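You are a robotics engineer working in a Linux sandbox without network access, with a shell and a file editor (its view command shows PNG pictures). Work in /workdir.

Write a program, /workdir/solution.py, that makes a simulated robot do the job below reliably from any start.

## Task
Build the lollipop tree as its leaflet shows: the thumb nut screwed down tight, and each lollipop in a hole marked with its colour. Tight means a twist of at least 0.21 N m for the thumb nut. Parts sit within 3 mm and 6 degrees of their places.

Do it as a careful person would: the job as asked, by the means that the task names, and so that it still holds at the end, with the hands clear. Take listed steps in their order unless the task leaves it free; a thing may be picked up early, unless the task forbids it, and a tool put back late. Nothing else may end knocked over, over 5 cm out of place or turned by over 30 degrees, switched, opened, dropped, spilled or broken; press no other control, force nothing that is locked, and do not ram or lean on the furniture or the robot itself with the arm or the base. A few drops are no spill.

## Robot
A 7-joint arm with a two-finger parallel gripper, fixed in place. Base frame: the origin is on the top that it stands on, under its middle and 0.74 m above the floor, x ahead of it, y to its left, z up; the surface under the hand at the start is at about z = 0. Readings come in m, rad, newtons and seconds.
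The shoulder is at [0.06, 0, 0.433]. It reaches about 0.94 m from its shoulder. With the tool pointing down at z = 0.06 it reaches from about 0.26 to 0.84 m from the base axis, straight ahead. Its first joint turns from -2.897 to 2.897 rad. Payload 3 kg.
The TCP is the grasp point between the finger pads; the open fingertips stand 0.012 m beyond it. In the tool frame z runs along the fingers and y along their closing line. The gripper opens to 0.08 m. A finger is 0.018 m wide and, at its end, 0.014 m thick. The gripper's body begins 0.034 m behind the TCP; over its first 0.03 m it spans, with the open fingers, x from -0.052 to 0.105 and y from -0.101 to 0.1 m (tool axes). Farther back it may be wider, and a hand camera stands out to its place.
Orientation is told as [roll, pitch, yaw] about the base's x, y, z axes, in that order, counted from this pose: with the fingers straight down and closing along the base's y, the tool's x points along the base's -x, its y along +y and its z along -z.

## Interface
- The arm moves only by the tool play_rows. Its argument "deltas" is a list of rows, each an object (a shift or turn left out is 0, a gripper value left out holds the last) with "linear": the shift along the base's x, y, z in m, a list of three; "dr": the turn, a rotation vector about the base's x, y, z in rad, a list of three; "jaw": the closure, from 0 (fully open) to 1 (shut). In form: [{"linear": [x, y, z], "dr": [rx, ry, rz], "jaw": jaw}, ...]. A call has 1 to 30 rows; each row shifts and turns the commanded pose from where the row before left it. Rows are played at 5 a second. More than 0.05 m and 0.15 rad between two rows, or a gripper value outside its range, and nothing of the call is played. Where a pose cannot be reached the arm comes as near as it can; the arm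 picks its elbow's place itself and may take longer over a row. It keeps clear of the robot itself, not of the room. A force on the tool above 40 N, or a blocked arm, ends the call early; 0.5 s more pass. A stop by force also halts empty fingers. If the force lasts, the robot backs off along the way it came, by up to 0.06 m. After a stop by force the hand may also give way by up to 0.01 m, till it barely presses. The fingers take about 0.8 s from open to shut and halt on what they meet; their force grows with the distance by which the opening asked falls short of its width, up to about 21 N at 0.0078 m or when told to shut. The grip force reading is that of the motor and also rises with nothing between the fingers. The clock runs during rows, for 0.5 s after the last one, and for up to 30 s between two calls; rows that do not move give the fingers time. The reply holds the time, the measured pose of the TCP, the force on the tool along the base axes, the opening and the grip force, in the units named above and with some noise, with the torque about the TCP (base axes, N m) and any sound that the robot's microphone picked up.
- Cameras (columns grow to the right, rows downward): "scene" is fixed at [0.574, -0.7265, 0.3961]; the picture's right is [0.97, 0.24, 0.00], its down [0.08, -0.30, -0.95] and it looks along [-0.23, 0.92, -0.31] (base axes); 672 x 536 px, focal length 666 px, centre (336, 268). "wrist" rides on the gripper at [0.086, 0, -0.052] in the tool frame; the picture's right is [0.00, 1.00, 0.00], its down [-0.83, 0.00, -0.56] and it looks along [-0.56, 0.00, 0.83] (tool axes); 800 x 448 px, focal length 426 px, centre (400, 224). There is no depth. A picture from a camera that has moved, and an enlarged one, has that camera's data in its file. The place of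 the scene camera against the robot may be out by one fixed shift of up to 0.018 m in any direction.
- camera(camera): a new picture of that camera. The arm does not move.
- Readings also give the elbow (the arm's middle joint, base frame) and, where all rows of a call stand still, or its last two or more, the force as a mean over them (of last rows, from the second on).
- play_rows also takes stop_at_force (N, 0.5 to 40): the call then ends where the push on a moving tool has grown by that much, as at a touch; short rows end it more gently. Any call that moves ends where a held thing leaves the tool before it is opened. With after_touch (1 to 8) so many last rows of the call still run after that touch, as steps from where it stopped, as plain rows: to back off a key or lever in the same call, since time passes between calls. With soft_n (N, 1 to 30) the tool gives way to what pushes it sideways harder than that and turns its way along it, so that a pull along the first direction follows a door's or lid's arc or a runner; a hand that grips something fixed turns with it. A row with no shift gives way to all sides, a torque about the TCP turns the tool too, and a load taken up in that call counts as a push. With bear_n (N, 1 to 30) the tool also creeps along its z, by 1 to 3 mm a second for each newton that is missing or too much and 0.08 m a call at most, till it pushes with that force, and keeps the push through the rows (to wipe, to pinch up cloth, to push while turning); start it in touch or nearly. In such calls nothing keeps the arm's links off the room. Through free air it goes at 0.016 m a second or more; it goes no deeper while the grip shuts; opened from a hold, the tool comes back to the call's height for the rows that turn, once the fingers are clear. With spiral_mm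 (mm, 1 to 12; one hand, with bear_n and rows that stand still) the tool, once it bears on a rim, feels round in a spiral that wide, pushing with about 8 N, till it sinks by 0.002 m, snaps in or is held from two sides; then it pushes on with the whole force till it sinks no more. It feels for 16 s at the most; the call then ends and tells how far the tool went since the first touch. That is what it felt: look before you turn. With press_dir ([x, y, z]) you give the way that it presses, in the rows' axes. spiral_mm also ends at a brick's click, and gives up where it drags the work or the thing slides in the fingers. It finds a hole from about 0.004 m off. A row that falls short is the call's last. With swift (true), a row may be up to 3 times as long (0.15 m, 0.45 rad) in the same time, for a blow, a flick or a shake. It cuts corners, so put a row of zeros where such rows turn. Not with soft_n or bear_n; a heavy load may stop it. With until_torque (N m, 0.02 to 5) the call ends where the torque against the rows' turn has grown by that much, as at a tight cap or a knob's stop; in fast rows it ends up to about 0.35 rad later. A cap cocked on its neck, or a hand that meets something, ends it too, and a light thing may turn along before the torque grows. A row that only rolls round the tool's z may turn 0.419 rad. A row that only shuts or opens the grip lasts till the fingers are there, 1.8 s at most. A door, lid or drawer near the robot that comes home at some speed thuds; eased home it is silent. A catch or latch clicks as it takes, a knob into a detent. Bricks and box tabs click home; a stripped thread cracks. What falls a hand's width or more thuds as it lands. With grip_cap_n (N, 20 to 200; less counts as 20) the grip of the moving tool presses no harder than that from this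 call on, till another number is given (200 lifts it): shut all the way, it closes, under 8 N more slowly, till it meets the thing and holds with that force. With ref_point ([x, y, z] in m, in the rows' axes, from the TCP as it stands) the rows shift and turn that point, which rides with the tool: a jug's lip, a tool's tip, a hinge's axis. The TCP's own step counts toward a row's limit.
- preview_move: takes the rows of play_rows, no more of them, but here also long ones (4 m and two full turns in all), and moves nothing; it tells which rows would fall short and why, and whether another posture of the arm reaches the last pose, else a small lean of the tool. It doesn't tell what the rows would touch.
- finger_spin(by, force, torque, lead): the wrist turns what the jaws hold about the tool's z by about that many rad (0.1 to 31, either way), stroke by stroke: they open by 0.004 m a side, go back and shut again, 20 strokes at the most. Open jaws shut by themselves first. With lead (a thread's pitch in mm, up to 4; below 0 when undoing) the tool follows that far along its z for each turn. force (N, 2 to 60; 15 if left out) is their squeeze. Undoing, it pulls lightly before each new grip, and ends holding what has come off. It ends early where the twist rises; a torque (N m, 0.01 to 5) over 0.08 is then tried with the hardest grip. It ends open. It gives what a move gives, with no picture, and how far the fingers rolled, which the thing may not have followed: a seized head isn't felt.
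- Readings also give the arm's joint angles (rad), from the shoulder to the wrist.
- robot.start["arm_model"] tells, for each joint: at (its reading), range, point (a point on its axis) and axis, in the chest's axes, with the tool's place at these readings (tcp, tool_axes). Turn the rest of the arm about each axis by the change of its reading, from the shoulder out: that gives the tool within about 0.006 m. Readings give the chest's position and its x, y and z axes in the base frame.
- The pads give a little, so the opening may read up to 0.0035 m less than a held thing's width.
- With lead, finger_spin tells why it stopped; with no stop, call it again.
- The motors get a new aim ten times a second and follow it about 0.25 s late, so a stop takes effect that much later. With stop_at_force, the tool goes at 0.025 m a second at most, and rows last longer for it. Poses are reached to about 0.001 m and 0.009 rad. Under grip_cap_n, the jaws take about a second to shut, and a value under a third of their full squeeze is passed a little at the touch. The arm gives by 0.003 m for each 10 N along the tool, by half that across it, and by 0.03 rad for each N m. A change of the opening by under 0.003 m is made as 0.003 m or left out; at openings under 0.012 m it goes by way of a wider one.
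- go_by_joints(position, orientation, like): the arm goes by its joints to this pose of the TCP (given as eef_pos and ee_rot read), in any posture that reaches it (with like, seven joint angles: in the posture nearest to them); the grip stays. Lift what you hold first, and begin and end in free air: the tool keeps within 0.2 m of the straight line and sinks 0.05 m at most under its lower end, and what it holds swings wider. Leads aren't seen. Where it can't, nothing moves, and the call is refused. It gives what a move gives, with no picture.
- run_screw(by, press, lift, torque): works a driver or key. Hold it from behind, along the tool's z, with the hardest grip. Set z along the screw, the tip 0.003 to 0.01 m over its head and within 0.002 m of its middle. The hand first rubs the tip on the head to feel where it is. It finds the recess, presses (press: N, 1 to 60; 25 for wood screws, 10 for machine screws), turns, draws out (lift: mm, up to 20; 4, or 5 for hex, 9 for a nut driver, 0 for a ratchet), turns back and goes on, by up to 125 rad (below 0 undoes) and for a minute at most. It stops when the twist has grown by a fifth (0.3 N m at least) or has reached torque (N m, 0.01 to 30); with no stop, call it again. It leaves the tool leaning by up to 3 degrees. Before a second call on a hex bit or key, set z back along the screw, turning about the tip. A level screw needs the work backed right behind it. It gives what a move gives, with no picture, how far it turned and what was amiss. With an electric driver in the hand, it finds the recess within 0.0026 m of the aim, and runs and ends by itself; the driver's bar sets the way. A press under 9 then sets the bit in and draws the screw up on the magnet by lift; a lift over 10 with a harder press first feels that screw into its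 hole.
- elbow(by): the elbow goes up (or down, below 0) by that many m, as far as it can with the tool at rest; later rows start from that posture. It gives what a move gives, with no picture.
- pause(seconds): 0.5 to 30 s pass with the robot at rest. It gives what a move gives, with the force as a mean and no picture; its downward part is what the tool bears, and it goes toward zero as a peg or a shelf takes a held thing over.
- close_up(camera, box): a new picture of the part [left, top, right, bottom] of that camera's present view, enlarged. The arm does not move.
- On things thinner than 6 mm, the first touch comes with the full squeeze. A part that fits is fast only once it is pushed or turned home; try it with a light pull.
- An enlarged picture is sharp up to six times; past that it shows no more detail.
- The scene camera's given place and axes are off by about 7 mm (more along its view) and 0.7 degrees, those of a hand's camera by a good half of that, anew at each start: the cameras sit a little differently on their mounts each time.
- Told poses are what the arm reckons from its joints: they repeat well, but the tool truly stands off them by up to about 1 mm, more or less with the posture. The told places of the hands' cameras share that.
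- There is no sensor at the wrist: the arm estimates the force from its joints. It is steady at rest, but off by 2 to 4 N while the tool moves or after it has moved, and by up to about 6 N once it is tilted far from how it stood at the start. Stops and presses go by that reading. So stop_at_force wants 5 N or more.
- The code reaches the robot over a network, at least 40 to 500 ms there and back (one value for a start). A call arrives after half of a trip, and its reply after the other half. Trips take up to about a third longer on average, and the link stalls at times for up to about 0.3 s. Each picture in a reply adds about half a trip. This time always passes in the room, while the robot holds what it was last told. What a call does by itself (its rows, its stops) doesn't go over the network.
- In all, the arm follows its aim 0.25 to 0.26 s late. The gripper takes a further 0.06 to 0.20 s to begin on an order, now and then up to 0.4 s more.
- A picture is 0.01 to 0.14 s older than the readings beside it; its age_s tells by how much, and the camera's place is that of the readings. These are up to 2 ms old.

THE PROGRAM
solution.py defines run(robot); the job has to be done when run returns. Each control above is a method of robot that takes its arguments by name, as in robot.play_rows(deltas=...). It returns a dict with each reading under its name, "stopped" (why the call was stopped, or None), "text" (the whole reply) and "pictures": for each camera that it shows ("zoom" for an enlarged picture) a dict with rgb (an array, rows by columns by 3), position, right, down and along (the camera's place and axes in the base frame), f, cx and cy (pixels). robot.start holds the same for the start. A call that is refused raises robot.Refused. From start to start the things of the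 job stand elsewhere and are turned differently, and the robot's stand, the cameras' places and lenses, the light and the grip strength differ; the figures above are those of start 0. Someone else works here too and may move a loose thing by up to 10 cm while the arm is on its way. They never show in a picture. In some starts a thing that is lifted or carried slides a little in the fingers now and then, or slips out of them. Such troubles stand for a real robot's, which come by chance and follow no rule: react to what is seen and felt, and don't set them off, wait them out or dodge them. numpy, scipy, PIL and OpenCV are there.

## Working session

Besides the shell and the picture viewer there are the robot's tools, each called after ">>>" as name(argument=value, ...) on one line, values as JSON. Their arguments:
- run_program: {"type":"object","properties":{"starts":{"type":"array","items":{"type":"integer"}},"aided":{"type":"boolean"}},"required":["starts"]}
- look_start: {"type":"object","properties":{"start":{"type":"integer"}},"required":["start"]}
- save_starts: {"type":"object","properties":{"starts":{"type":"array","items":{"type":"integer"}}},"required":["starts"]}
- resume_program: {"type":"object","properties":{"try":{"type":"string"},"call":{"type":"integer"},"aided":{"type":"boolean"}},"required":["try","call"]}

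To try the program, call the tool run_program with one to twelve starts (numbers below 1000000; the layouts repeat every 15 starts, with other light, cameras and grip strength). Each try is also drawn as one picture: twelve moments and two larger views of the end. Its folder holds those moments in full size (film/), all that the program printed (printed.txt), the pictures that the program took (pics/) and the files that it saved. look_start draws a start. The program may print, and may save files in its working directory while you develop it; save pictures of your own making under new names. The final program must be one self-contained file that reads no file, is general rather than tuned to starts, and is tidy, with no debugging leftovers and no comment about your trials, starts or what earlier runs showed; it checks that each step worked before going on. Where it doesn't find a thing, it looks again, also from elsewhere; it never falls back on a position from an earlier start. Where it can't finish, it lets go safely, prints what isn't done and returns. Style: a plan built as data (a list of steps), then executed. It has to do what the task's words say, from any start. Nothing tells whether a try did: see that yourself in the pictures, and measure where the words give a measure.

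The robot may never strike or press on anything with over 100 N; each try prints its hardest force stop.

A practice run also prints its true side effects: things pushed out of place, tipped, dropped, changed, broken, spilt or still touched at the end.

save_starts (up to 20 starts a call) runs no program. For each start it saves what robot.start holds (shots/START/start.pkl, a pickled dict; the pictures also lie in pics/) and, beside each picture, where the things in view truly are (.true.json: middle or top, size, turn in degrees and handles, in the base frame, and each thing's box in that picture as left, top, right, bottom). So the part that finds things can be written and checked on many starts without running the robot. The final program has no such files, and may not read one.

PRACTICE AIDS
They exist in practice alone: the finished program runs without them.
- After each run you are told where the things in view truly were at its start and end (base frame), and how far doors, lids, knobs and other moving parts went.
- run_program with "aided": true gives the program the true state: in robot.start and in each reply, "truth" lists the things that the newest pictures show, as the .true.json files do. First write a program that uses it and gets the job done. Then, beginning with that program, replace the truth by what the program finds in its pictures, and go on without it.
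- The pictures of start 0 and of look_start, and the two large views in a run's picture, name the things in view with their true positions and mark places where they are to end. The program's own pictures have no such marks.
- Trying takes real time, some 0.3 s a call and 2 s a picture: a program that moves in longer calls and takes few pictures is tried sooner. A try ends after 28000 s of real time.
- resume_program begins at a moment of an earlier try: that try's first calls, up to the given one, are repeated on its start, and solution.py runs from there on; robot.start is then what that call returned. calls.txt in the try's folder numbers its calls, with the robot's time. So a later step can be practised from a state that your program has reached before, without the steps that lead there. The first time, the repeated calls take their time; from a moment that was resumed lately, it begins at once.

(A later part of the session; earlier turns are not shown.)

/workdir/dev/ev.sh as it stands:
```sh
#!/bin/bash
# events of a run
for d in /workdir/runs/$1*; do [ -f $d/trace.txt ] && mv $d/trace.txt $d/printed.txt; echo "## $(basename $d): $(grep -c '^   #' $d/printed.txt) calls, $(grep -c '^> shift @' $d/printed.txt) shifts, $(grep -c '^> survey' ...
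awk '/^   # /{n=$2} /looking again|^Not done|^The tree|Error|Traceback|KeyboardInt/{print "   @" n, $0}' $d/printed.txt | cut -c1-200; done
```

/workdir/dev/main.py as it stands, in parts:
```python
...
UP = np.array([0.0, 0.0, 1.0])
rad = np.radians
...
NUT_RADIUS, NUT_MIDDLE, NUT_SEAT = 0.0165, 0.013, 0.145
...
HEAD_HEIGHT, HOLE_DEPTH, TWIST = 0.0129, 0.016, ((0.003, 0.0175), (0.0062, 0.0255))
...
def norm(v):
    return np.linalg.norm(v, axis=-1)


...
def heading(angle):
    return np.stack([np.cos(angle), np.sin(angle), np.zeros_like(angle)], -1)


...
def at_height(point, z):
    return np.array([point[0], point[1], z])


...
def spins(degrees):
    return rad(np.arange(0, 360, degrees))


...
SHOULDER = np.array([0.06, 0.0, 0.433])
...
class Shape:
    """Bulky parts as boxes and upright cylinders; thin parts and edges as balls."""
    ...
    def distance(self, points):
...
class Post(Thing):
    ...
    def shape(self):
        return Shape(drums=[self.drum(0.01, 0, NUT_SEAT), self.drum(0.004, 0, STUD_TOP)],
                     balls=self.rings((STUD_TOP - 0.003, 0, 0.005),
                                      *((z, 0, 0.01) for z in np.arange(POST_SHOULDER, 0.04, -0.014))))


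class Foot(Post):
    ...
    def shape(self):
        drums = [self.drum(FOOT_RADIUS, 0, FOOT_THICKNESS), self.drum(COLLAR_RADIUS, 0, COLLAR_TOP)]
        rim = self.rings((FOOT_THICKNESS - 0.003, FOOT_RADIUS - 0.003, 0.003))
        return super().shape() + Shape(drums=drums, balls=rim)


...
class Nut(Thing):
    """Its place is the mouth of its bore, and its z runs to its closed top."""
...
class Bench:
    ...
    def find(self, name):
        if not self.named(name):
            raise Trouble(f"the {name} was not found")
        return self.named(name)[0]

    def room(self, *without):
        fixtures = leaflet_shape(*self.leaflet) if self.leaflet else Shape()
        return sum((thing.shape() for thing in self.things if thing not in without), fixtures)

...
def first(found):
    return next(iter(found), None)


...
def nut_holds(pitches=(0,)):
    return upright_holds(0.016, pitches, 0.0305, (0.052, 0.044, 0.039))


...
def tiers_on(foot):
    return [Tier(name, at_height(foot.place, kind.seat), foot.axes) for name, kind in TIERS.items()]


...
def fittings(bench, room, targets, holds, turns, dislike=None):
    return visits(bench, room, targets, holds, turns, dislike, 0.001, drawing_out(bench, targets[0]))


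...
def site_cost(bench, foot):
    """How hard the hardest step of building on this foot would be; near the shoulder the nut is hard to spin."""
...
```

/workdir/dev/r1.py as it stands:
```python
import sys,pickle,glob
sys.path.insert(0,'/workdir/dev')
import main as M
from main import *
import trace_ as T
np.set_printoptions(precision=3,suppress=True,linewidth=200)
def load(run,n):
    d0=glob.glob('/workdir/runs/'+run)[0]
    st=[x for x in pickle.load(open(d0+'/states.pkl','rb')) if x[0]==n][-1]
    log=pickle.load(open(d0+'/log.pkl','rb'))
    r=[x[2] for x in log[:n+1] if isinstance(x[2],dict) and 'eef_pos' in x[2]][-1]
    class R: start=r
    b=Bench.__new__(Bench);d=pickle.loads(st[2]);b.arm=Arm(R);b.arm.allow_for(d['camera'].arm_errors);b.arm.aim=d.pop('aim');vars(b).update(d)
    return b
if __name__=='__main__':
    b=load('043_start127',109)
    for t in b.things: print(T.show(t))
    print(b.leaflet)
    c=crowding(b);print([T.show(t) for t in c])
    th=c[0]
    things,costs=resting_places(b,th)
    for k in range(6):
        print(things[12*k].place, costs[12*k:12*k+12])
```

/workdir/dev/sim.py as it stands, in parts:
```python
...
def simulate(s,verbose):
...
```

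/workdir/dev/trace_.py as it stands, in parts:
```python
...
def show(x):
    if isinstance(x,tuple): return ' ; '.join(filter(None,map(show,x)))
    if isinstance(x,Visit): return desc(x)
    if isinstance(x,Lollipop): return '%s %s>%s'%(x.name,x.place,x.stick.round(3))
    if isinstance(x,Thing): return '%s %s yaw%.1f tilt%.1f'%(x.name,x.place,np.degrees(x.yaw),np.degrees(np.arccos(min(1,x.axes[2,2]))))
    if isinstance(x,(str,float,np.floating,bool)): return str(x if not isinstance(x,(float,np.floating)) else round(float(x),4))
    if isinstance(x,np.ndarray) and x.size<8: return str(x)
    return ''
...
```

```bash
cd /workdir/dev; export OMP_NUM_THREADS=1 OPENBLAS_NUM_THREADS=1; cat > r5.py <<'E'
import sim,sys
from sim import *
import trace_ as T
orig=M.better_site
def bs(b):
    f=b.find('foot');print('now',f.place,site_cost(b,f))
    for t in b.things:
        if norm(t.place-f.place)<0.3: print('   ',T.show(t))
    r=orig(b);print('->',r and r.place)
    for d in (0.02,0.04,0.06):
        for w in rad([0,-30,-60,30]):
            g=replace(f,place=f.place+d*heading(w));print(d,round(np.degrees(w)),'gap %.3f'%b.room(f).distance(g.place+HEAD_HEIGHT*UP),'cost %.1f'%site_cost(b,g))
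    raise Stop
M.better_site=bs
for s in (22,37): simulate(s,1)
E
python3 r5.py
```

```text
   22 shift small tier [0.245  0.1567 0.    ] c0.1 gap60 a150 f0 off[-19   0  33] legs1/1
   22 shift green [ 0.3837 -0.0744  0.0129] c1.4 gap42 a-75 f45 off[0 0 3] legs1/1
now [0.3942 0.092  0.    ] 3.216440735972406
    foot [0.3942 0.092  0.    ] yaw-135.2 tilt0.0
    large tier [0.6086 0.2026 0.    ] yaw-132.4 tilt0.0
    long block [0.6932 0.0709 0.    ] yaw-135.0 tilt0.0
    red [ 0.2518 -0.1468  0.0129]>[-0.75   0.648 -0.132]
    red [ 0.5828 -0.0551  0.0129]>[ 0.273 -0.951 -0.142]
    yellow [ 0.4746 -0.0403  0.0129]>[-0.905  0.403 -0.138]
    yellow [ 0.6676 -0.0217  0.0129]>[-0.641 -0.756 -0.131]
    yellow [ 0.5324 -0.1235  0.0129]>[-0.9    0.414 -0.137]
    green [ 0.4406 -0.1941  0.0129]>[-0.254 -0.958 -0.133]
    green [ 0.5241 -0.0356  0.0129]>[ 0.014  0.991 -0.136]
    small tier [0.4541 0.3611 0.    ] yaw-135.0 tilt0.0
-> None
0.02 0 gap 0.100 cost 3.2
0.02 -30 gap 0.090 cost 3.2
0.02 -60 gap 0.082 cost 4.5
0.02 30 gap 0.110 cost 3.2
0.04 0 gap 0.102 cost 1.3
0.04 -30 gap 0.083 cost 3.5
0.04 -60 gap 0.066 cost 1.5
0.04 30 gap 0.110 cost 1.3
0.06 0 gap 0.086 cost 1.2
0.06 -30 gap 0.080 cost 1.3
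0.06 -60 gap 0.052 cost 1.5
0.06 30 gap 0.090 cost 1.1
22 BAD the foot within reach shift 2 surv -1 high 0 worst 0 slide 0 noway 0 calls 16 20s
   37 shift small tier [0.245  0.1567 0.    ] c0.1 gap60 a150 f0 off[-19   0  33] legs1/1
   37 shift green [ 0.4129 -0.0851  0.0129] c0.9 gap36 a-90 f0 off[0 0 7] legs1/1
now [0.3942 0.092  0.    ] 3.224166388686066
    foot [0.3942 0.092  0.    ] yaw-135.2 tilt0.0
    large tier [0.6086 0.2026 0.    ] yaw-132.4 tilt0.0
    long block [0.6932 0.0709 0.    ] yaw-135.0 tilt0.0
    red [ 0.2693 -0.0661  0.0129]>[-0.931  0.34  -0.132]
    red [ 0.5828 -0.0551  0.0129]>[ 0.273 -0.951 -0.142]
    yellow [0.5234 0.0528 0.0129]>[-0.962 -0.237 -0.138]
    yellow [ 0.5021 -0.1334  0.0129]>[-0.475  0.869 -0.137]
    yellow [ 0.2071 -0.1245  0.0129]>[-0.822  0.555 -0.128]
    green [ 0.4406 -0.1941  0.0129]>[-0.254 -0.958 -0.133]
    green [ 0.5094 -0.0909  0.0129]>[ 0.406  0.904 -0.136]
    small tier [0.4541 0.3611 0.    ] yaw-135.0 tilt0.0
-> None
0.02 0 gap 0.066 cost 3.2
0.02 -30 gap 0.059 cost 3.2
0.02 -60 gap 0.059 cost 4.5
0.02 30 gap 0.076 cost 3.3
0.04 0 gap 0.058 cost 1.3
0.04 -30 gap 0.042 cost 3.5
0.04 -60 gap 0.040 cost 1.5
0.04 30 gap 0.079 cost 1.2
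0.06 0 gap 0.053 cost 1.1
0.06 -30 gap 0.027 cost 1.2
0.06 -60 gap 0.025 cost 1.5
0.06 30 gap 0.084 cost 1.1
37 BAD the foot within reach shift 2 surv -1 high 0 worst 0 slide 0 noway 0 calls 15 23s
```

```bash
cd /workdir/dev; export OMP_NUM_THREADS=1 OPENBLAS_NUM_THREADS=1; cat > r6.py <<'E'
from r1 import *
b=load('043_start127',109);b.vacated=[]
b.things=[];b.setbacks=[]
b.arm.q=np.array([0,0,0,2.4,0,0.7,0.])
for w in (-90,-60,-30,0,15,30,45):
    out=[]
    for r in (0.33,0.34,0.345,0.35,0.355,0.36,0.37):
        foot=Foot('foot',at_height(SHOULDER+r*heading(rad(w)),0),np.eye(3));b.things=[foot]
        room=sum((t.shape() for t in (foot,*tiers_on(foot))),Shape())
        seat=Nut('nut',at_height(foot.place,NUT_SEAT),np.eye(3))
        v=first(fittings(b,room,[seat],nut_holds(),spins(10),wound_wrist))
        out.append('none' if v is None else 'c%.1f q2%5.2f q3%5.2f q4%.2f q7%5.2f'%(v.cost,*v.loaded.q[[1,2,3,6]]))
    print(w,' | '.join(out))
E
python3 r6.py
```

```text
-90 c1.2 q2-0.09 q3-0.02 q42.94 q7-1.74 | c1.1 q2-0.07 q3 0.13 q42.91 q7-1.77 | c1.0 q2-0.06 q3 0.13 q42.90 q7-1.76 | c1.0 q2-0.05 q3 0.12 q42.88 q7-1.76 | c1.0 q2-0.03 q3 0.12 q42.87 q7-1.76 | c0.9 q2-0.02 q3 0.12 q42.85 q7-1.75 | c0.9 q2-0.00 q3 0.12 q42.82 q7-1.75
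-60 c1.7 q2-0.10 q3 0.29 q42.94 q7-1.81 | c1.1 q2-0.07 q3 0.13 q42.91 q7-1.77 | c1.0 q2-0.06 q3 0.13 q42.90 q7-1.76 | c1.0 q2-0.05 q3 0.12 q42.88 q7-1.93 | c1.0 q2-0.03 q3 0.12 q42.87 q7-2.10 | c1.0 q2-0.02 q3 0.11 q42.85 q7-2.10 | c0.9 q2-0.00 q3 0.25 q42.82 q7-1.75
-30 c1.7 q2-0.10 q3 0.29 q42.94 q7-1.81 | c1.1 q2-0.07 q3 0.13 q42.91 q7-1.77 | c1.0 q2-0.06 q3 0.13 q42.90 q7-1.76 | c1.0 q2-0.05 q3 0.12 q42.88 q7-1.76 | c1.0 q2-0.03 q3 0.12 q42.87 q7-1.76 | c0.9 q2-0.02 q3 0.12 q42.85 q7-1.75 | c0.9 q2-0.00 q3 0.11 q42.82 q7-1.92
0 c1.7 q2-0.10 q3 0.29 q42.94 q7-1.81 | c1.1 q2-0.07 q3 0.13 q42.91 q7-1.77 | c1.0 q2-0.06 q3 0.13 q42.90 q7-1.76 | c1.0 q2-0.05 q3 0.12 q42.88 q7-1.76 | c1.0 q2-0.03 q3 0.12 q42.87 q7-1.76 | c0.9 q2-0.02 q3 0.12 q42.85 q7-1.75 | c0.9 q2-0.00 q3 0.12 q42.82 q7-1.75
15 c1.6 q2 1.31 q3 1.51 q42.81 q7-1.43 | c1.2 q2-0.07 q3 0.06 q42.91 q7-1.67 | c1.1 q2-0.06 q3 0.05 q42.90 q7-1.84 | c1.0 q2-0.05 q3 0.05 q42.88 q7-1.84 | c1.0 q2-0.03 q3 0.05 q42.87 q7-1.84 | c0.9 q2-0.02 q3 0.19 q42.85 q7-1.84 | c1.4 q2-0.00 q3 0.57 q42.82 q7-1.83
30 c1.7 q2-0.10 q3 0.29 q42.94 q7-1.81 | c1.1 q2-0.07 q3 0.13 q42.91 q7-1.77 | c1.0 q2-0.06 q3 0.13 q42.90 q7-1.76 | c1.0 q2-0.05 q3 0.12 q42.88 q7-1.76 | c1.0 q2-0.03 q3 0.12 q42.87 q7-1.76 | c0.9 q2-0.02 q3 0.12 q42.85 q7-1.75 | c0.9 q2-0.00 q3 0.12 q42.82 q7-1.75
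45 c1.6 q2 1.31 q3 1.51 q42.81 q7-1.43 | c1.2 q2-0.07 q3 0.06 q42.91 q7-1.67 | c1.1 q2-0.06 q3 0.05 q42.90 q7-1.84 | c1.0 q2-0.05 q3 0.05 q42.88 q7-1.84 | c1.0 q2-0.03 q3 0.05 q42.87 q7-1.84 | c0.9 q2-0.02 q3 0.19 q42.85 q7-1.84 | c1.4 q2-0.00 q3 0.57 q42.82 q7-1.83
```

>>> run_program(starts=[142,128,130,131,133,149])

```text
start 142: the program ran to its end; ended at 1074 s after 488 calls; force stops 0; side effects: none; picture: runs/044_start142/film.png
truly, at the start (base frame, m): lollipop tree foot middle [0.395, 0.091, 0.079], turned 52.0 degrees; large tier middle [0.609, 0.202, 0.03], turned -132.0 degrees; red lollipop middle [0.289, -0.335, 0.008], turned -74.0 degrees; yellow lollipop middle [0.647, -0.047, 0.008], turned -68.0 degrees; red lollipop middle [0.259, -0.075, 0.008], turned -143.0 degrees; yellow lollipop middle [0.181, -0.155, 0.008], turned -119.0 degrees; red lollipop middle [0.593, -0.088, 0.008], turned -162.0 degrees; yellow lollipop middle [0.487, -0.105, 0.008], turned 57.0 degrees; red lollipop middle [0.833, 0.225, 0.008], turned -7.0 degrees; yellow lollipop middle [0.442, -0.027, 0.008], turned -75.0 degrees; green lollipop middle [0.08, -0.218, 0.008], turned 36.0 degrees; green lollipop middle [0.432, -0.227, 0.009], turned -105.0 degrees; green lollipop middle [0.402, -0.104, 0.008], turned 3.0 degrees; green lollipop middle [0.524, -0.061, 0.008], turned 4.0 degrees; thumb nut middle [0.317, -0.42, 0.013], turned 65.0 degrees; long lollipop block middle [0.693, 0.071, 0.014], turned -135.0 degrees
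truly, at the end (base frame, m): lollipop tree foot middle [0.454, 0.09, 0.079], turned 52.0 degrees; large tier middle [0.453, 0.09, 0.065], turned 142.0 degrees; small tier middle [0.454, 0.09, 0.12], turned -38.0 degrees; red lollipop middle [0.503, 0.151, 0.085], turned 15.0 degrees; yellow lollipop middle [0.532, 0.099, 0.085], turned -60.0 degrees; red lollipop middle [0.392, 0.14, 0.085], turned 128.0 degrees; yellow lollipop middle [0.443, 0.165, 0.085], turned 136.0 degrees; red lollipop middle [0.407, 0.027, 0.085], turned 150.0 degrees; yellow lollipop middle [0.461, 0.015, 0.085], turned -119.0 degrees; red lollipop middle [0.516, 0.043, 0.085], turned -15.0 degrees; yellow lollipop middle [0.377, 0.079, 0.085], turned -180.0 degrees; green lollipop middle [0.458, 0.055, 0.145], turned -44.0 degrees; green lollipop middle [0.494, 0.095, 0.145], turned 22.0 degrees; green lollipop middle [0.416, 0.083, 0.145], turned -15.0 degrees; green lollipop middle [0.451, 0.13, 0.145], turned 37.0 degrees; thumb nut middle [0.454, 0.09, 0.158], turned -132.0 degrees
The tree is built.

start 128: the program ran to its end; ended at 1241 s after 634 calls; force stops 0; side effects: none; picture: runs/044_start128/film.png
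truly, at the start (base frame, m): lollipop tree foot middle [0.408, -0.03, 0.079], turned -49.0 degrees; large tier middle [0.257, 0.131, 0.03], turned -58.0 degrees; small tier middle [0.483, -0.198, 0.025], turned 135.0 degrees; red lollipop middle [0.525, 0.054, 0.008], turned 112.0 degrees; yellow lollipop middle [0.151, 0.36, 0.008], turned 96.0 degrees; red lollipop middle [0.332, -0.173, 0.008], turned -117.0 degrees; yellow lollipop middle [0.523, 0.107, 0.008], turned -7.0 degrees; red lollipop middle [0.394, 0.412, 0.008], turned 154.0 degrees; yellow lollipop middle [0.829, -0.08, 0.008], turned 1.0 degrees; red lollipop middle [0.208, 0.307, 0.008], turned 75.0 degrees; yellow lollipop middle [0.693, -0.003, 0.008], turned 35.0 degrees; green lollipop middle [0.615, 0.048, 0.008], turned 92.0 degrees; green lollipop middle [0.763, -0.244, 0.009], turned -127.0 degrees; green lollipop middle [0.557, -0.141, 0.009], turned -62.0 degrees; green lollipop middle [0.478, 0.184, 0.009], turned 40.0 degrees; thumb nut middle [0.548, -0.367, 0.013], turned 77.0 degrees
truly, at the end (base frame, m): lollipop tree foot middle [0.408, -0.03, 0.079], turned -49.0 degrees; large tier middle [0.408, -0.031, 0.065], turned -49.0 degrees; small tier middle [0.408, -0.03, 0.12], turned 131.0 degrees; red lollipop middle [0.351, -0.08, 0.085], turned -120.0 degrees; yellow lollipop middle [0.483, -0.034, 0.085], turned -6.0 degrees; red lollipop middle [0.357, 0.03, 0.085], turned 128.0 degrees; yellow lollipop middle [0.415, 0.046, 0.085], turned 98.0 degrees; red lollipop middle [0.459, -0.091, 0.085], turned -53.0 degrees; yellow lollipop middle [0.332, -0.025, 0.085], turned -135.0 degrees; red lollipop middle [0.464, 0.019, 0.085], turned 66.0 degrees; yellow lollipop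 middle [0.403, -0.107, 0.085], turned -159.0 degrees; green lollipop middle [0.448, -0.034, 0.145], turned -30.0 degrees; green lollipop middle [0.404, -0.067, 0.145], turned -45.0 degrees; green lollipop middle [0.371, -0.026, 0.145], turned -22.0 degrees; green lollipop middle [0.413, 0.009, 0.145], turned 180.0 degrees; thumb nut middle [0.408, -0.03, 0.158], turned 65.0 degrees
The tree is built.

start 130: the program ran to its end; ended at 1285 s after 591 calls; force stops 0; side effects: none; picture: runs/044_start130/film.png
truly, at the start (base frame, m): lollipop tree foot middle [0.421, 0.016, 0.079], turned -48.0 degrees; large tier middle [0.234, 0.145, 0.03], turned -40.0 degrees; small tier middle [0.265, -0.109, 0.025], turned 34.0 degrees; red lollipop middle [0.705, -0.033, 0.008], turned -49.0 degrees; yellow lollipop middle [0.155, 0.302, 0.008], turned -112.0 degrees; red lollipop middle [0.431, -0.321, 0.008], turned -53.0 degrees; yellow lollipop middle [0.795, -0.073, 0.008], turned -176.0 degrees; red lollipop middle [0.495, -0.1, 0.008], turned -56.0 degrees; yellow lollipop middle [0.747, -0.118, 0.008], turned -138.0 degrees; red lollipop middle [0.268, 0.404, 0.008], turned 163.0 degrees; yellow lollipop middle [0.736, -0.274, 0.008], turned 34.0 degrees; green lollipop middle [0.543, -0.267, 0.009], turned -60.0 degrees; green lollipop middle [0.488, 0.154, 0.009], turned 146.0 degrees; green lollipop middle [0.442, -0.204, 0.009], turned -120.0 degrees; green lollipop middle [0.551, 0.074, 0.009], turned -122.0 degrees; thumb nut middle [0.636, 0.045, 0.013], turned 34.0 degrees
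truly, at the end (base frame, m): lollipop tree foot middle [0.419, -0.044, 0.079], turned -45.0 degrees; large tier middle [0.419, -0.044, 0.065], turned -45.0 degrees; small tier middle [0.418, -0.044, 0.12], turned 45.0 degrees; red lollipop middle [0.474, -0.101, 0.085], turned -45.0 degrees; yellow lollipop middle [0.42, 0.035, 0.085], turned 39.0 degrees; red lollipop middle [0.366, -0.1, 0.085], turned -97.0 degrees; yellow lollipop middle [0.498, -0.042, 0.085], turned 0.0 degrees; red lollipop middle [0.363, 0.012, 0.085], turned 97.0 degrees; yellow lollipop middle [0.343, -0.041, 0.085], turned 173.0 degrees; red lollipop middle [0.473, 0.012, 0.085], turned 75.0 degrees; yellow lollipop middle [0.417, -0.123, 0.085], turned -120.0 degrees; green lollipop middle [0.459, -0.045, 0.145], turned 150.0 degrees; green lollipop middle [0.418, -0.082, 0.145], turned -60.0 degrees; green lollipop middle [0.419, -0.004, 0.145], turned -77.0 degrees; green lollipop middle [0.381, -0.042, 0.145], turned 83.0 degrees; thumb nut middle [0.419, -0.044, 0.158], turned 79.0 degrees
The tree is built.

start 131: the program ran to its end; ended at 1143 s after 528 calls; force stops 0; side effects: none; picture: runs/044_start131/film.png
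truly, at the start (base frame, m): lollipop tree foot middle [0.289, -0.264, 0.079], turned -79.0 degrees; large tier middle [0.293, -0.036, 0.03], turned -80.0 degrees; small tier middle [0.114, -0.422, 0.025], turned -131.0 degrees; red lollipop middle [0.133, -0.582, 0.009], turned 141.0 degrees; yellow lollipop middle [0.527, 0.096, 0.008], turned 128.0 degrees; red lollipop middle [0.267, -0.397, 0.008], turned -86.0 degrees; yellow lollipop middle [0.535, -0.543, 0.008], turned -72.0 degrees; red lollipop middle [0.412, -0.27, 0.008], turned -18.0 degrees; yellow lollipop middle [0.465, -0.403, 0.008], turned -56.0 degrees; red lollipop middle [0.547, -0.004, 0.008], turned -49.0 degrees; yellow lollipop middle [0.245, -0.475, 0.008], turned -114.0 degrees; green lollipop middle [0.255, -0.668, 0.008], turned -130.0 degrees; green lollipop middle [0.317, -0.504, 0.031], turned -70.0 degrees; green lollipop middle [0.435, -0.63, 0.009], turned 46.0 degrees; green lollipop middle [0.467, -0.24, 0.009], turned 106.0 degrees; thumb nut middle [0.108, -0.307, 0.013], turned -142.0 degrees
truly, at the end (base frame, m): lollipop tree foot middle [0.328, -0.334, 0.079], turned -80.0 degrees; large tier middle [0.328, -0.333, 0.065], turned -169.0 degrees; small tier middle [0.328, -0.334, 0.12], turned -79.0 degrees; red lollipop middle [0.342, -0.411, 0.085], turned 62.0 degrees; yellow lollipop middle [0.391, -0.377, 0.085], turned -60.0 degrees; red lollipop middle [0.404, -0.317, 0.085], turned 15.0 degrees; yellow lollipop middle [0.283, -0.399, 0.085], turned -127.0 degrees; red lollipop middle [0.251, -0.347, 0.085], turned 113.0 degrees; yellow lollipop middle [0.371, -0.269, 0.085], turned 67.0 degrees; red lollipop middle [0.314, -0.26, 0.085], turned 105.0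 degrees; yellow lollipop middle [0.266, -0.292, 0.085], turned 150.0 degrees; green lollipop middle [0.352, -0.302, 0.145], turned 0.0 degrees; green lollipop middle [0.306, -0.367, 0.145], turned -88.0 degrees; green lollipop middle [0.362, -0.355, 0.145], turned -53.0 degrees; green lollipop middle [0.298, -0.314, 0.145], turned -83.0 degrees; thumb nut middle [0.328, -0.334, 0.158], turned -135.0 degrees
The tree is built.

start 133: the program ran to its end; ended at 1173 s after 553 calls; force stops 0; side effects: none; picture: runs/044_start133/film.png
truly, at the start (base frame, m): lollipop tree foot middle [0.414, 0.032, 0.079], turned -45.0 degrees; large tier middle [0.251, 0.139, 0.03], turned -43.0 degrees; small tier middle [0.585, -0.312, 0.025], turned 66.0 degrees; red lollipop middle [0.585, 0.059, 0.008], turned -46.0 degrees; yellow lollipop middle [0.438, 0.249, 0.008], turned 8.0 degrees; red lollipop middle [0.775, -0.012, 0.008], turned -17.0 degrees; yellow lollipop middle [0.528, 0.135, 0.008], turned 58.0 degrees; red lollipop middle [0.208, 0.413, 0.008], turned -152.0 degrees; yellow lollipop middle [0.655, -0.221, 0.008], turned 68.0 degrees; red lollipop middle [0.336, 0.387, 0.008], turned 93.0 degrees; yellow lollipop middle [0.476, -0.114, 0.008], turned 26.0 degrees; green lollipop middle [0.513, -0.088, 0.008], turned -109.0 degrees; green lollipop middle [0.469, -0.267, 0.009], turned 15.0 degrees; green lollipop middle [0.37, -0.146, 0.008], turned 88.0 degrees; green lollipop middle [0.47, 0.173, 0.008], turned -15.0 degrees; thumb nut middle [0.237, -0.157, 0.013], turned -157.0 degrees
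truly, at the end (base frame, m): lollipop tree foot middle [0.449, 0.013, 0.079], turned -45.0 degrees; large tier middle [0.449, 0.013, 0.065], turned -135.0 degrees; small tier middle [0.449, 0.013, 0.12], turned 135.0 degrees; red lollipop middle [0.396, -0.039, 0.085], turned -99.0 degrees; yellow lollipop middle [0.527, 0.015, 0.085], turned -8.0 degrees; red lollipop middle [0.506, 0.069, 0.085], turned 37.0 degrees; yellow lollipop middle [0.37, 0.013, 0.085], turned -165.0 degrees; red lollipop middle [0.395, 0.069, 0.085], turned 82.0 degrees; yellow lollipop middle [0.451, 0.092, 0.085], turned 60.0 degrees; red lollipop middle [0.506, -0.041, 0.085], turned -75.0 degrees; yellow lollipop middle [0.448, -0.066, 0.085], turned -113.0 degrees; green lollipop middle [0.45, 0.053, 0.145], turned -120.0 degrees; green lollipop middle [0.489, 0.015, 0.145], turned -131.0 degrees; green lollipop middle [0.451, -0.027, 0.145], turned -45.0 degrees; green lollipop middle [0.413, 0.011, 0.145], turned -53.0 degrees; thumb nut middle [0.449, 0.013, 0.158], turned 143.0 degrees
The tree is built.

start 149: the program ran to its end; ended at 1285 s after 658 calls; force stops 0; side effects: none; picture: runs/044_start149/film.png
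truly, at the start (base frame, m): lollipop tree foot middle [0.354, 0.098, 0.079], turned -25.0 degrees; large tier middle [0.498, 0.266, 0.03], turned -145.0 degrees; small tier middle [0.222, -0.05, 0.025], turned 20.0 degrees; red lollipop middle [0.279, -0.288, 0.052], turned -17.0 degrees; yellow lollipop middle [0.795, 0.243, 0.008], turned 46.0 degrees; red lollipop middle [0.435, -0.26, 0.008], turned -124.0 degrees; yellow lollipop middle [0.381, -0.362, 0.008], turned -103.0 degrees; red lollipop middle [0.507, -0.146, 0.008], turned -120.0 degrees; yellow lollipop middle [0.488, -0.174, 0.008], turned -107.0 degrees; red lollipop middle [0.795, 0.065, 0.008], turned -12.0 degrees; yellow lollipop middle [0.334, -0.424, 0.008], turned 155.0 degrees; green lollipop middle [0.446, -0.067, 0.008], turned -11.0 degrees; green lollipop middle [0.118, -0.197, 0.008], turned -62.0 degrees; green lollipop middle [0.524, 0.019, 0.008], turned 26.0 degrees; green lollipop middle [0.591, -0.07, 0.008], turned -36.0 degrees; thumb nut middle [0.384, -0.285, 0.013], turned 123.0 degrees
truly, at the end (base frame, m): lollipop tree foot middle [0.454, 0.098, 0.079], turned -25.0 degrees; large tier middle [0.454, 0.098, 0.065], turned 155.0 degrees; small tier middle [0.454, 0.098, 0.12], turned -25.0 degrees; red lollipop middle [0.386, 0.129, 0.085], turned 97.0 degrees; yellow lollipop middle [0.382, 0.072, 0.085], turned -120.0 degrees; red lollipop middle [0.419, 0.029, 0.085], turned -127.0 degrees; yellow lollipop middle [0.482, 0.024, 0.085], turned -105.0 degrees; red lollipop middle [0.524, 0.065, 0.085], turned -31.0 degrees; yellow lollipop middle [0.525, 0.124, 0.085], turned 15.0 degrees; red lollipop middle [0.485, 0.166, 0.085], turned 75.0 degrees; yellow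 lollipop middle [0.428, 0.17, 0.085], turned 76.0 degrees; green lollipop middle [0.467, 0.062, 0.145], turned -45.0 degrees; green lollipop middle [0.492, 0.113, 0.145], turned -153.0 degrees; green lollipop middle [0.443, 0.135, 0.145], turned 82.0 degrees; green lollipop middle [0.42, 0.084, 0.145], turned -114.0 degrees; thumb nut middle [0.454, 0.098, 0.158], turned -58.0 degrees
The tree is built.
```

```bash
cd /workdir/dev; ./ev.sh 044 | cut -c1-220 | head -60
```

```text
## 044_start128: 634 calls, 6 shifts, 6 surveys, 1 misses
   @80 room round the foot: the green lollipop is not where it was; looking again
   @150 the small tier on the post: the hand was stopped on its way out; looking again
   @184 the small tier on the post: the hand was stopped on its way out; looking again
   @232 the thumb nut screwed down: the nut is not where it was; looking again
   @634 The tree is built.
## 044_start130: 591 calls, 7 shifts, 6 surveys, 3 misses
   @53 room round the foot: the green lollipop is not where it was; looking again
   @91 room round the foot: the green lollipop is not where it was; looking again
   @156 the foot within reach: the foot is not where it was; looking again
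   @323 green lollipop 4 in its hole: the green lollipop is not where it was; looking again
   @591 The tree is built.
## 044_start131: 528 calls, 6 shifts, 4 surveys, 1 misses
   @74 room round the foot: the red lollipop is not where it was; looking again
   @334 red lollipop 2 in its hole: the red lollipop is not where it was; looking again
   @528 The tree is built.
## 044_start133: 553 calls, 7 shifts, 4 surveys, 4 misses
   @93 room round the foot: the green lollipop is not where it was; looking again
   @259 green lollipop 3 in its hole: the green lollipop is not where it was; looking again
   @553 The tree is built.
## 044_start142: 488 calls, 7 shifts, 2 surveys, 1 misses
   @488 The tree is built.
## 044_start149: 658 calls, 7 shifts, 6 surveys, 6 misses
   @190 room round the foot: the green lollipop is not where it was; looking again
   @369 green lollipop 4 in its hole: the green lollipop is not where it was; looking again
   @658 The tree is built.
```

```bash
cd /workdir/dev; cat at.sh; ./at.sh 044_start128 128 236 230 | grep -v -E '^      (red|green|yellow|wide|long)' | grep -v -E '# [0-9]+ (go_by_joints|camera|close_up)' | cut -c1-260
```

```text
#!/bin/bash
# lines of a run between two calls
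awk -v a=$2 -v b=$3 '/^   # /{n=$2} n>=a && n<=b' /workdir/runs/$1/printed.txt | sed -e 's/; the commanded pose now.*//' -e "s/'stop_at_force'/saf/" -e 's/play_rows//' -e 's/the force on the tool changed by as much as was asked/touch/' | cut -c1-${4:-170}
> look_again @130 large tier [0.2573 0.1303 0.    ] yaw32.3 tilt0.0
< look_again large tier [0.2575 0.13   0.    ] yaw32.3 tilt0.0 0.1s
   # 131  {saf: 8, 'rows': 6} t250 [0.2575 0.1302 0.048 ] F [-2.  -0.8 -0.9] g 0.0597 
< approach large tier [0.2575 0.13   0.    ] yaw32.3 tilt0.0 0.5s
   # 132  {'rows': 1, 'jaw': 1.0} t251 [0.2576 0.1301 0.0487] F [-2.2 -1.  -1.7] g 0.0353 
   # 133  {'rows': 8} t254 [0.2575 0.1297 0.1984] F [-4.3  0.1 -4.5] g 0.0353 
> measure_held_tier @133
> carry @134
< carry large tier [ 0.4078 -0.0314  0.035 ] c0.2 gap60 a115 f0 off[-43   0  21] legs1/1 0.3s
> measure_held_tier @136
   # 138  {saf: 8, 'rows': 1} t258 [ 0.4074 -0.0313  0.2125] F [-2.5 -0.6 -4.1] g 0.0353 
> press_down @138 [ 0.4077 -0.0313  0.0831] 0.004
   # 139  {saf: 10, 'rows': 30} t265 [ 0.4076 -0.031   0.0921] F [-3.8 -0.6 -4. ] g 0.0353 
   # 140  {saf: 10, 'rows': 4} t266 [ 0.4074 -0.0313  0.0836] F [-2.2 -0.2 -3.4] g 0.0353 stopped in row 4: touch
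< press_down -0.0001 0.0s
> let_go @140 large tier [ 0.4078 -0.0314  0.035 ] c0.2 gap60 a115 f0 off[-43   0  21] legs1/1 large tier [ 0.4078 -0.0314  0.035 ] yaw41.1 tilt0.0
   # 141  {'rows': 1, 'jaw': 0.25} t268 [ 0.4074 -0.0313  0.0836] F [-2.5 -0.4 -1.5] g 0.0601 
   # 142  {'rows': 4} t269 [0.4551 0.0106 0.1139] F [-3.4 -1.6 -2.2] g 0.0601 
> follow_tree @143 large tier [ 0.4078 -0.0314  0.035 ] yaw41.1 tilt0.0
> look_again @143 large tier [ 0.4078 -0.0314  0.035 ] yaw41.1 tilt0.0 0.006 ; 0.003 ; 0.0015
< look_again large tier [ 0.4078 -0.0319  0.0349] yaw40.9 tilt0.0 0.1s
< follow_tree large tier [ 0.4078 -0.0319  0.0349] yaw40.9 tilt0.0 0.1s
===== the small tier on the post @143
> take @143 small tier [ 0.4825 -0.1987  0.    ] c0.1 gap60 a123 f0 off[-32   0  21] legs1/1
> approach @143 small tier [ 0.4825 -0.1987  0.    ] c0.1 gap60 a123 f0 off[-32   0  21] legs1/1
   # 144  {'rows': 1, 'jaw': 0.25} t270 [0.4549 0.0104 0.114 ] F [-3.3 -1.7 -2. ] g 0.0601 
> look_again @147 small tier [ 0.4825 -0.1987  0.    ] yaw-44.6 tilt0.0
< look_again small tier [ 0.4826 -0.1987  0.    ] yaw-44.6 tilt0.0 0.1s
   # 148  {saf: 8, 'rows': 3} t277 [ 0.4825 -0.1986  0.0391] F [ 1.  -0.1  0.3] g 0.0601 
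< approach small tier [ 0.4826 -0.1987  0.    ] yaw-44.6 tilt0.0 0.3s
   # 149  {'rows': 1, 'jaw': 1.0} t278 [ 0.4826 -0.1988  0.0392] F [ 1.1 -0.1  0.6] g 0.031 
   # 150  {'rows': 5} t280 [ 0.4828 -0.1984  0.1017] F [0.  0.3 0. ] g 0.0 stopped in row 4: the held thing left the tool; the commanded pose is now the measured one
the small tier on the post: the hand was stopped on its way out; looking again
===== the parts found @150
   # 151  {'rows': 1} t280 [ 0.4828 -0.1982  0.1185] F [-0.2  0.9  0.2] g 0.0 
> abandon @151
   # 152  {'rows': 7} t282 [ 0.4822 -0.1983  0.2792] F [ 0.5 -0.8 -1. ] g 0.0 
> survey @152
< survey  6.0s
      camera [-1.2848  0.4314  6.2487] [ 1.4553  0.3843 -1.042 ] -0.5183534996461268 [ 0.0656  0.5864 -0.621  -0.4587  0.6571  0.321  -0.0948]
      foot [ 0.4076 -0.0315  0.    ] yaw41.0 tilt0.0
      large tier [ 0.4076 -0.0315  0.035 ] yaw41.0 tilt0.0
      small tier [ 0.4821 -0.1975  0.    ] yaw-44.9 tilt0.0
      nut [ 0.5472 -0.3676  0.    ] yaw0.0 tilt0.0
> inspect_nut @165 nut [ 0.5472 -0.3676  0.    ] yaw0.0 tilt0.0
> find_lean @176 nut [ 0.5472 -0.3676  0.    ] yaw0.0 tilt0.0
< find_lean nut [ 0.5468 -0.3675  0.    ] yaw0.0 tilt0.0 0.8s
===== the small tier on the post @176
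> take @176 small tier [ 0.4821 -0.1975  0.    ] c1.4 gap60 a123 f0 off[-32   0  21] legs1/1
> approach @176 small tier [ 0.4821 -0.1975  0.    ] c1.4 gap60 a123 f0 off[-32   0  21] legs1/1
   # 177  {'rows': 1, 'jaw': 0.25} t319 [ 0.5474 -0.5038  0.2817] F [-1.3  0.3 -0.6] g 0.0597 
> look_again @181 small tier [ 0.4821 -0.1975  0.    ] yaw-44.9 tilt0.0
< look_again small tier [ 0.4817 -0.1972  0.    ] yaw-44.9 tilt0.0 0.1s
   # 182  {saf: 8, 'rows': 3} t329 [ 0.4824 -0.1963  0.0389] F [2.3 0.4 2.3] g 0.0597 
< approach small tier [ 0.4817 -0.1972  0.    ] yaw-44.9 tilt0.0 0.3s
   # 183  {'rows': 1, 'jaw': 1.0} t330 [ 0.4824 -0.1965  0.0389] F [2.3 0.4 2.4] g 0.031 
   # 184  {'rows': 5} t332 [ 0.4821 -0.1966  0.1189] F [3.5 0.  2.1] g 0.0 stopped in row 5: the held thing left the tool; the commanded pose is now the measured one
the small tier on the post: the hand was stopped on its way out; looking again
===== the parts found @184
   # 185  {'rows': 1} t332 [ 0.4821 -0.1966  0.1187] F [ 3.6 -0.1  2.3] g 0.0 
> abandon @185
   # 186  {'rows': 7} t334 [ 0.4815 -0.1973  0.2788] F [2.7 1.7 2.3] g 0.0 
> survey @186
< survey  5.4s
      camera [-1.2848  0.4314  6.2487] [ 1.4553  0.3843 -1.042 ] -0.5183534996461268 [ 0.0656  0.5864 -0.621  -0.4587  0.6571  0.321  -0.0948]
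      foot [ 0.4076 -0.0318  0.    ] yaw41.0 tilt0.0
      large tier [ 0.4076 -0.0318  0.035 ] yaw41.0 tilt0.0
      small tier [ 0.485  -0.1966  0.    ] yaw7.9 tilt0.0
      nut [ 0.5473 -0.3676  0.    ] yaw0.0 tilt0.0
> inspect_nut @199 nut [ 0.5473 -0.3676  0.    ] yaw0.0 tilt0.0
> find_lean @210 nut [ 0.5473 -0.3676  0.    ] yaw0.0 tilt0.0
< find_lean nut [ 0.5469 -0.3674  0.    ] yaw0.0 tilt0.0 0.7s
===== the small tier on the post @210
> take @210 small tier [ 0.485  -0.1966  0.    ] c2.9 gap60 a123 f0 off[-32   0  21] legs1/1
> approach @210 small tier [ 0.485  -0.1966  0.    ] c2.9 gap60 a123 f0 off[-32   0  21] legs1/1
   # 211  {'rows': 1, 'jaw': 0.25} t370 [ 0.5477 -0.5036  0.2822] F [ 0.  -0.1  1.3] g 0.0597 
> look_again @215 small tier [ 0.485  -0.1966  0.    ] yaw7.9 tilt0.0
< look_again small tier [ 0.4849 -0.1963  0.    ] yaw8.0 tilt0.0 0.1s
   # 216  {saf: 8, 'rows': 3} t379 [ 0.4855 -0.1966  0.0389] F [-1.2 -0.5 -0.5] g 0.0597 
< approach small tier [ 0.4849 -0.1963  0.    ] yaw8.0 tilt0.0 0.3s
   # 217  {'rows': 1, 'jaw': 1.0} t380 [ 0.4856 -0.1965  0.039 ] F [-1.1 -0.7  0. ] g 0.031 
   # 218  {'rows': 5} t381 [ 0.4851 -0.1955  0.1187] F [-2.   1.1 -3. ] g 0.031 
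> measure_held_tier @218
> carry @219
< carry small tier [ 0.4076 -0.0318  0.095 ] c0.1 gap60 a123 f0 off[-32   0  22] legs1/1 0.4s
> measure_held_tier @221
   # 223  {saf: 8, 'rows': 1} t386 [ 0.408  -0.0313  0.204 ] F [-3.3 -1.1 -1.9] g 0.031 
> press_down @223 [ 0.4078 -0.0315  0.1341] 0.004
   # 224  {saf: 10, 'rows': 19} t389 [ 0.4082 -0.0311  0.1775] F [-2.8 -0.6 -2.6] g 0.031 stopped in row 9: touch
< press_down 0.0428 0.0s
> press_down @224 [ 0.4078 -0.0315  0.1341] 0.004
   # 225  {saf: 10, 'rows': 13} t392 [ 0.4083 -0.031   0.1339] F [-2.6  0.1 -0.4] g 0.031 stopped in row 13: touch
< press_down -0.0008 0.0s
> let_go @225 small tier [ 0.4076 -0.0318  0.095 ] c0.1 gap60 a123 f0 off[-32   0  22] legs1/1 small tier [ 0.4076 -0.0318  0.095 ] yaw41.0 tilt0.0
   # 226  {'rows': 1, 'jaw': 0.25} t393 [ 0.4083 -0.031   0.1338] F [-2.5 -0.5 -0.9] g 0.0601 
   # 227  {'rows': 4} t394 [0.4519 0.0071 0.1724] F [-3.9  0.3 -3.6] g 0.0601 
> follow_tree @228 small tier [ 0.4076 -0.0318  0.095 ] yaw41.0 tilt0.0
> look_again @228 small tier [ 0.4076 -0.0318  0.095 ] yaw41.0 tilt0.0 0.006 ; 0.003 ; 0.0015
< look_again small tier [ 0.4083 -0.0314  0.0951] yaw41.1 tilt0.0 0.1s
< follow_tree small tier [ 0.4083 -0.0314  0.0951] yaw41.1 tilt0.0 0.1s
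===== the thumb nut screwed down @228
> take @228 nut [ 0.5469 -0.3674  0.    ] c0.9 gap52 a180 f0 off[ 0  0 16] legs1/1
> approach @228 nut [ 0.5469 -0.3674  0.    ] c0.9 gap52 a180 f0 off[ 0  0 16] legs1/1
   # 229  {'rows': 1, 'jaw': 0.35} t396 [0.4517 0.007  0.1721] F [-3.9  0.2 -3.7] g 0.0521 
> look_again @232 nut [ 0.5469 -0.3674  0.    ] yaw0.0 tilt0.0
the thumb nut screwed down: the nut is not where it was; looking again
===== the parts found @232
> abandon @232
   # 233  {'rows': 7} t403 [ 0.5473 -0.3668  0.2464] F [-0.8 -1.9  1. ] g 0.0521 
> survey @233
```

```bash
cd /workdir/runs; for d in */; do f=$d/printed.txt; [ -f $f ] || continue; awk -v d=$d '/^> take /{th=$4" "$5} /^   # /{ if ($0 ~ /.jaw.: 1.0/) {g=$2} } /left the tool|thud|slipped/{print d, th, "grip@" g, substr($0,1,150)}' $f; done | sed -e "s/'stop_at_force'/saf/" -e 's/play_rows//' | cut -c1-230 | tail -50
```

```text
016_start24/ nut [ grip@109    # 133 go_by_joints {} t269 [ 0.3164 -0.0702  0.3524] F [-0.1  2.6 -1. ] g 0.0 heard: thud | stopped: the held thing left the tool; the commanded po
021_start39/ large tier grip@116    # 117  {'rows': 8} t226 [ 0.3133 -0.0303  0.1124] F [ 1.1  1.2 -0.4] g 0.0 stopped in row 6: the held thing left the tool; the commanded p
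024_start49/ nut [ grip@154    # 155  {'rows': 4} t291 [ 0.371  -0.4849  0.0853] F [-0.3 -0.8 -0.4] g 0.0 stopped in row 4: the held thing left the tool; the commanded p
024_start49/ nut [0.4685 grip@290    # 291  {'rows': 5} t572 [0.467  0.2004 0.0871] F [ 1.4 -1.7 -1.3] g 0.0 stopped in row 5: the held thing left the tool; the commanded pose
026_start49/ nut [ grip@187    # 189 go_by_joints {} t345 [ 0.34   -0.4904  0.1236] F [-0.9 -1.9 -0.2] g 0.0 stopped: the held thing left the tool; the commanded pose is now the 
026_start57/ large tier grip@205    # 206  {'rows': 8} t408 [0.3099 0.0302 0.0921] F [-2.8 -1.  -1.2] g 0.0022 stopped in row 5: the held thing left the tool; the commanded p
026_start59/ red [ grip@253    # 254  {'rows': 3} t594 [ 0.2734 -0.2843  0.1298] F [0.7 3.8 1.3] g 0.0 stopped in row 3: the held thing left the tool; the commanded pose
026_start59/ red [ grip@282    # 285 go_by_joints {} t650 [ 0.2827 -0.3167  0.1315] F [-0.1 -0.3  0.2] g 0.0 stopped: the held thing left the tool; the commanded pose is now the 
026_start59/ red [ grip@314    # 318 go_by_joints {} t713 [ 0.2435 -0.3819  0.2646] F [-2.2  1.2  1.7] g 0.0 heard: thud | stopped: the held thing left the tool; the commanded po
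026_start59/ red [ grip@364    # 371 go_by_joints {} t812 [0.397  0.2827 0.1564] F [-0.9 -2.5  0.4] g 0.0 heard: thud | stopped: the held thing left the tool; the commanded pose 
026_start59/ red [0.4286 grip@623    # 628 go_by_joints {} t1282 [0.2171 0.4974 0.2556] F [0.8 0.3 1.9] g 0.0 heard: thud | stopped: the held thing left the tool; the commanded pose is
026_start59/ red [0.4286 grip@623    # 643 go_by_joints {} t1308 [0.3576 0.2962 0.2863] F [-0.1  1.6  0.2] g 0.0 heard: thud
028_start59/  grip@252    # 256  {'rows': 3} t603 [ 0.2778 -0.2873  0.0914] F [-1.1 -0.8  0.5] g 0.0 stopped in row 1: the held thing left the tool; the commanded p
040_start87/ large tier grip@174    # 175  {'rows': 8} t402 [0.3095 0.0301 0.1252] F [-1.  -1.6  2.6] g 0.0 stopped in row 7: the held thing left the tool; the commanded pose
041_start94/ nut [ grip@184    # 188 go_by_joints {} t356 [0.5261 0.1836 0.157 ] F [-0.2  0.1 -1.1] g 0.0 heard: thud | stopped: the held thing left the tool; the commanded pose 
041_start99/ small tier grip@208    # 209  {'rows': 5} t395 [ 0.1129 -0.3799  0.1009] F [-2.9  1.5 -0.1] g 0.0 stopped in row 4: the held thing left the tool; the commanded p
044_start128/ small tier grip@149    # 150  {'rows': 5} t280 [ 0.4828 -0.1984  0.1017] F [0.  0.3 0. ] g 0.0 stopped in row 4: the held thing left the tool; the commanded pose
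044_start128/ small tier grip@183    # 184  {'rows': 5} t332 [ 0.4821 -0.1966  0.1189] F [3.5 0.  2.1] g 0.0 stopped in row 5: the held thing left the tool; the commanded pose
```

```bash
cd /workdir/dev; grep -l -i crack ../runs/*/printed.txt; for r in 043_start121 044_start128 044_start149; do grep -h finger_spin ../runs/$r/printed.txt | cut -c1-330; echo; done
```

```text
   # 206 finger_spin {'by': 15.600000000000001, 'force': 15, 'torque': 0.15, 'lead': 1.25} t480 [ 0.2809 -0.3237  0.1679] F [-0.4  0.3  2.3] g 0.0473 fingers rolled: 15.603 | strokes: 6
   # 210 finger_spin {'by': 15.600000000000001, 'force': 15, 'torque': 0.15, 'lead': 1.25} t544 [ 0.2808 -0.3241  0.1648] F [-0.6  1.6  0.2] g 0.0473 fingers rolled: 15.603 | strokes: 6
   # 214 finger_spin {'by': 15.600000000000001, 'force': 15, 'torque': 0.15, 'lead': 1.25} t582 [ 0.2804 -0.3244  0.1639] F [-1.1  0.8  0.8] g 0.0473 fingers rolled: 6.196 | strokes: 4 | stopped: the twist at the wrist rose to the torque asked for
   # 218 finger_spin {'by': 1.3, 'force': 60, 'torque': 0.3, 'lead': 1.25} t605 [ 0.2803 -0.3239  0.1637] F [-1.3  2.1  1.4] g 0.0483 fingers rolled: 0.262 | strokes: 2 | stopped: the twist at the wrist rose to the torque asked for
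   # 222 finger_spin {'by': 1.3, 'force': 60, 'torque': 0.3, 'lead': 1.25} t621 [ 0.2806 -0.3238  0.1631] F [-1.5  1.8  1.7] g 0.0479 fingers rolled: 0.017 | strokes: 2 | stopped: the twist at the wrist rose to the torque asked for

   # 287 finger_spin {'by': 15.600000000000001, 'force': 15, 'torque': 0.15, 'lead': 1.25} t537 [ 0.4073 -0.031   0.1655] F [-0.5 -0.1 -0.3] g 0.0465 fingers rolled: 15.603 | strokes: 6
   # 291 finger_spin {'by': 15.600000000000001, 'force': 15, 'torque': 0.15, 'lead': 1.25} t601 [ 0.4069 -0.0301  0.1621] F [ 0.4 -0.2  0. ] g 0.0479 fingers rolled: 15.603 | strokes: 6
   # 295 finger_spin {'by': 15.600000000000001, 'force': 15, 'torque': 0.15, 'lead': 1.25} t640 [ 0.4074 -0.0306  0.1603] F [-0.4  0.2 -0.6] g 0.0482 fingers rolled: 6.301 | strokes: 4 | stopped: the twist at the wrist rose to the torque asked for
   # 299 finger_spin {'by': 1.3, 'force': 60, 'torque': 0.3, 'lead': 1.25} t660 [ 0.407  -0.0298  0.1601] F [ 0.4 -1.5  0.2] g 0.0472 fingers rolled: 0.035 | strokes: 2 | stopped: the twist at the wrist rose to the torque asked for
   # 303 finger_spin {'by': 1.3, 'force': 60, 'torque': 0.3, 'lead': 1.25} t676 [ 0.407  -0.0301  0.1601] F [-0.9 -0.5  0. ] g 0.0479 fingers rolled: 0.035 | strokes: 2 | stopped: the twist at the wrist rose to the torque asked for

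   # 269 finger_spin {'by': 15.600000000000001, 'force': 15, 'torque': 0.15, 'lead': 1.25} t516 [0.4547 0.0979 0.166 ] F [0.1 2.5 0.9] g 0.0479 fingers rolled: 15.603 | strokes: 6
   # 273 finger_spin {'by': 15.600000000000001, 'force': 15, 'torque': 0.15, 'lead': 1.25} t579 [0.4545 0.0982 0.1627] F [-2.1  2.5 -0.9] g 0.0479 fingers rolled: 15.603 | strokes: 6
   # 277 finger_spin {'by': 15.600000000000001, 'force': 15, 'torque': 0.15, 'lead': 1.25} t617 [0.4547 0.0979 0.1608] F [-0.6 -0.7 -1.6] g 0.0483 fingers rolled: 6.336 | strokes: 4 | stopped: the twist at the wrist rose to the torque asked for
   # 281 finger_spin {'by': 1.3, 'force': 60, 'torque': 0.3, 'lead': 1.25} t638 [0.4545 0.098  0.1607] F [-0.1  2.7  1.1] g 0.0473 fingers rolled: 0.035 | strokes: 2 | stopped: the twist at the wrist rose to the torque asked for
   # 285 finger_spin {'by': 1.3, 'force': 60, 'torque': 0.3, 'lead': 1.25} t655 [0.4544 0.0982 0.1604] F [-1.3  0.2 -0.5] g 0.0483 fingers rolled: 0.017 | strokes: 2 | stopped: the twist at the wrist rose to the torque asked for
```

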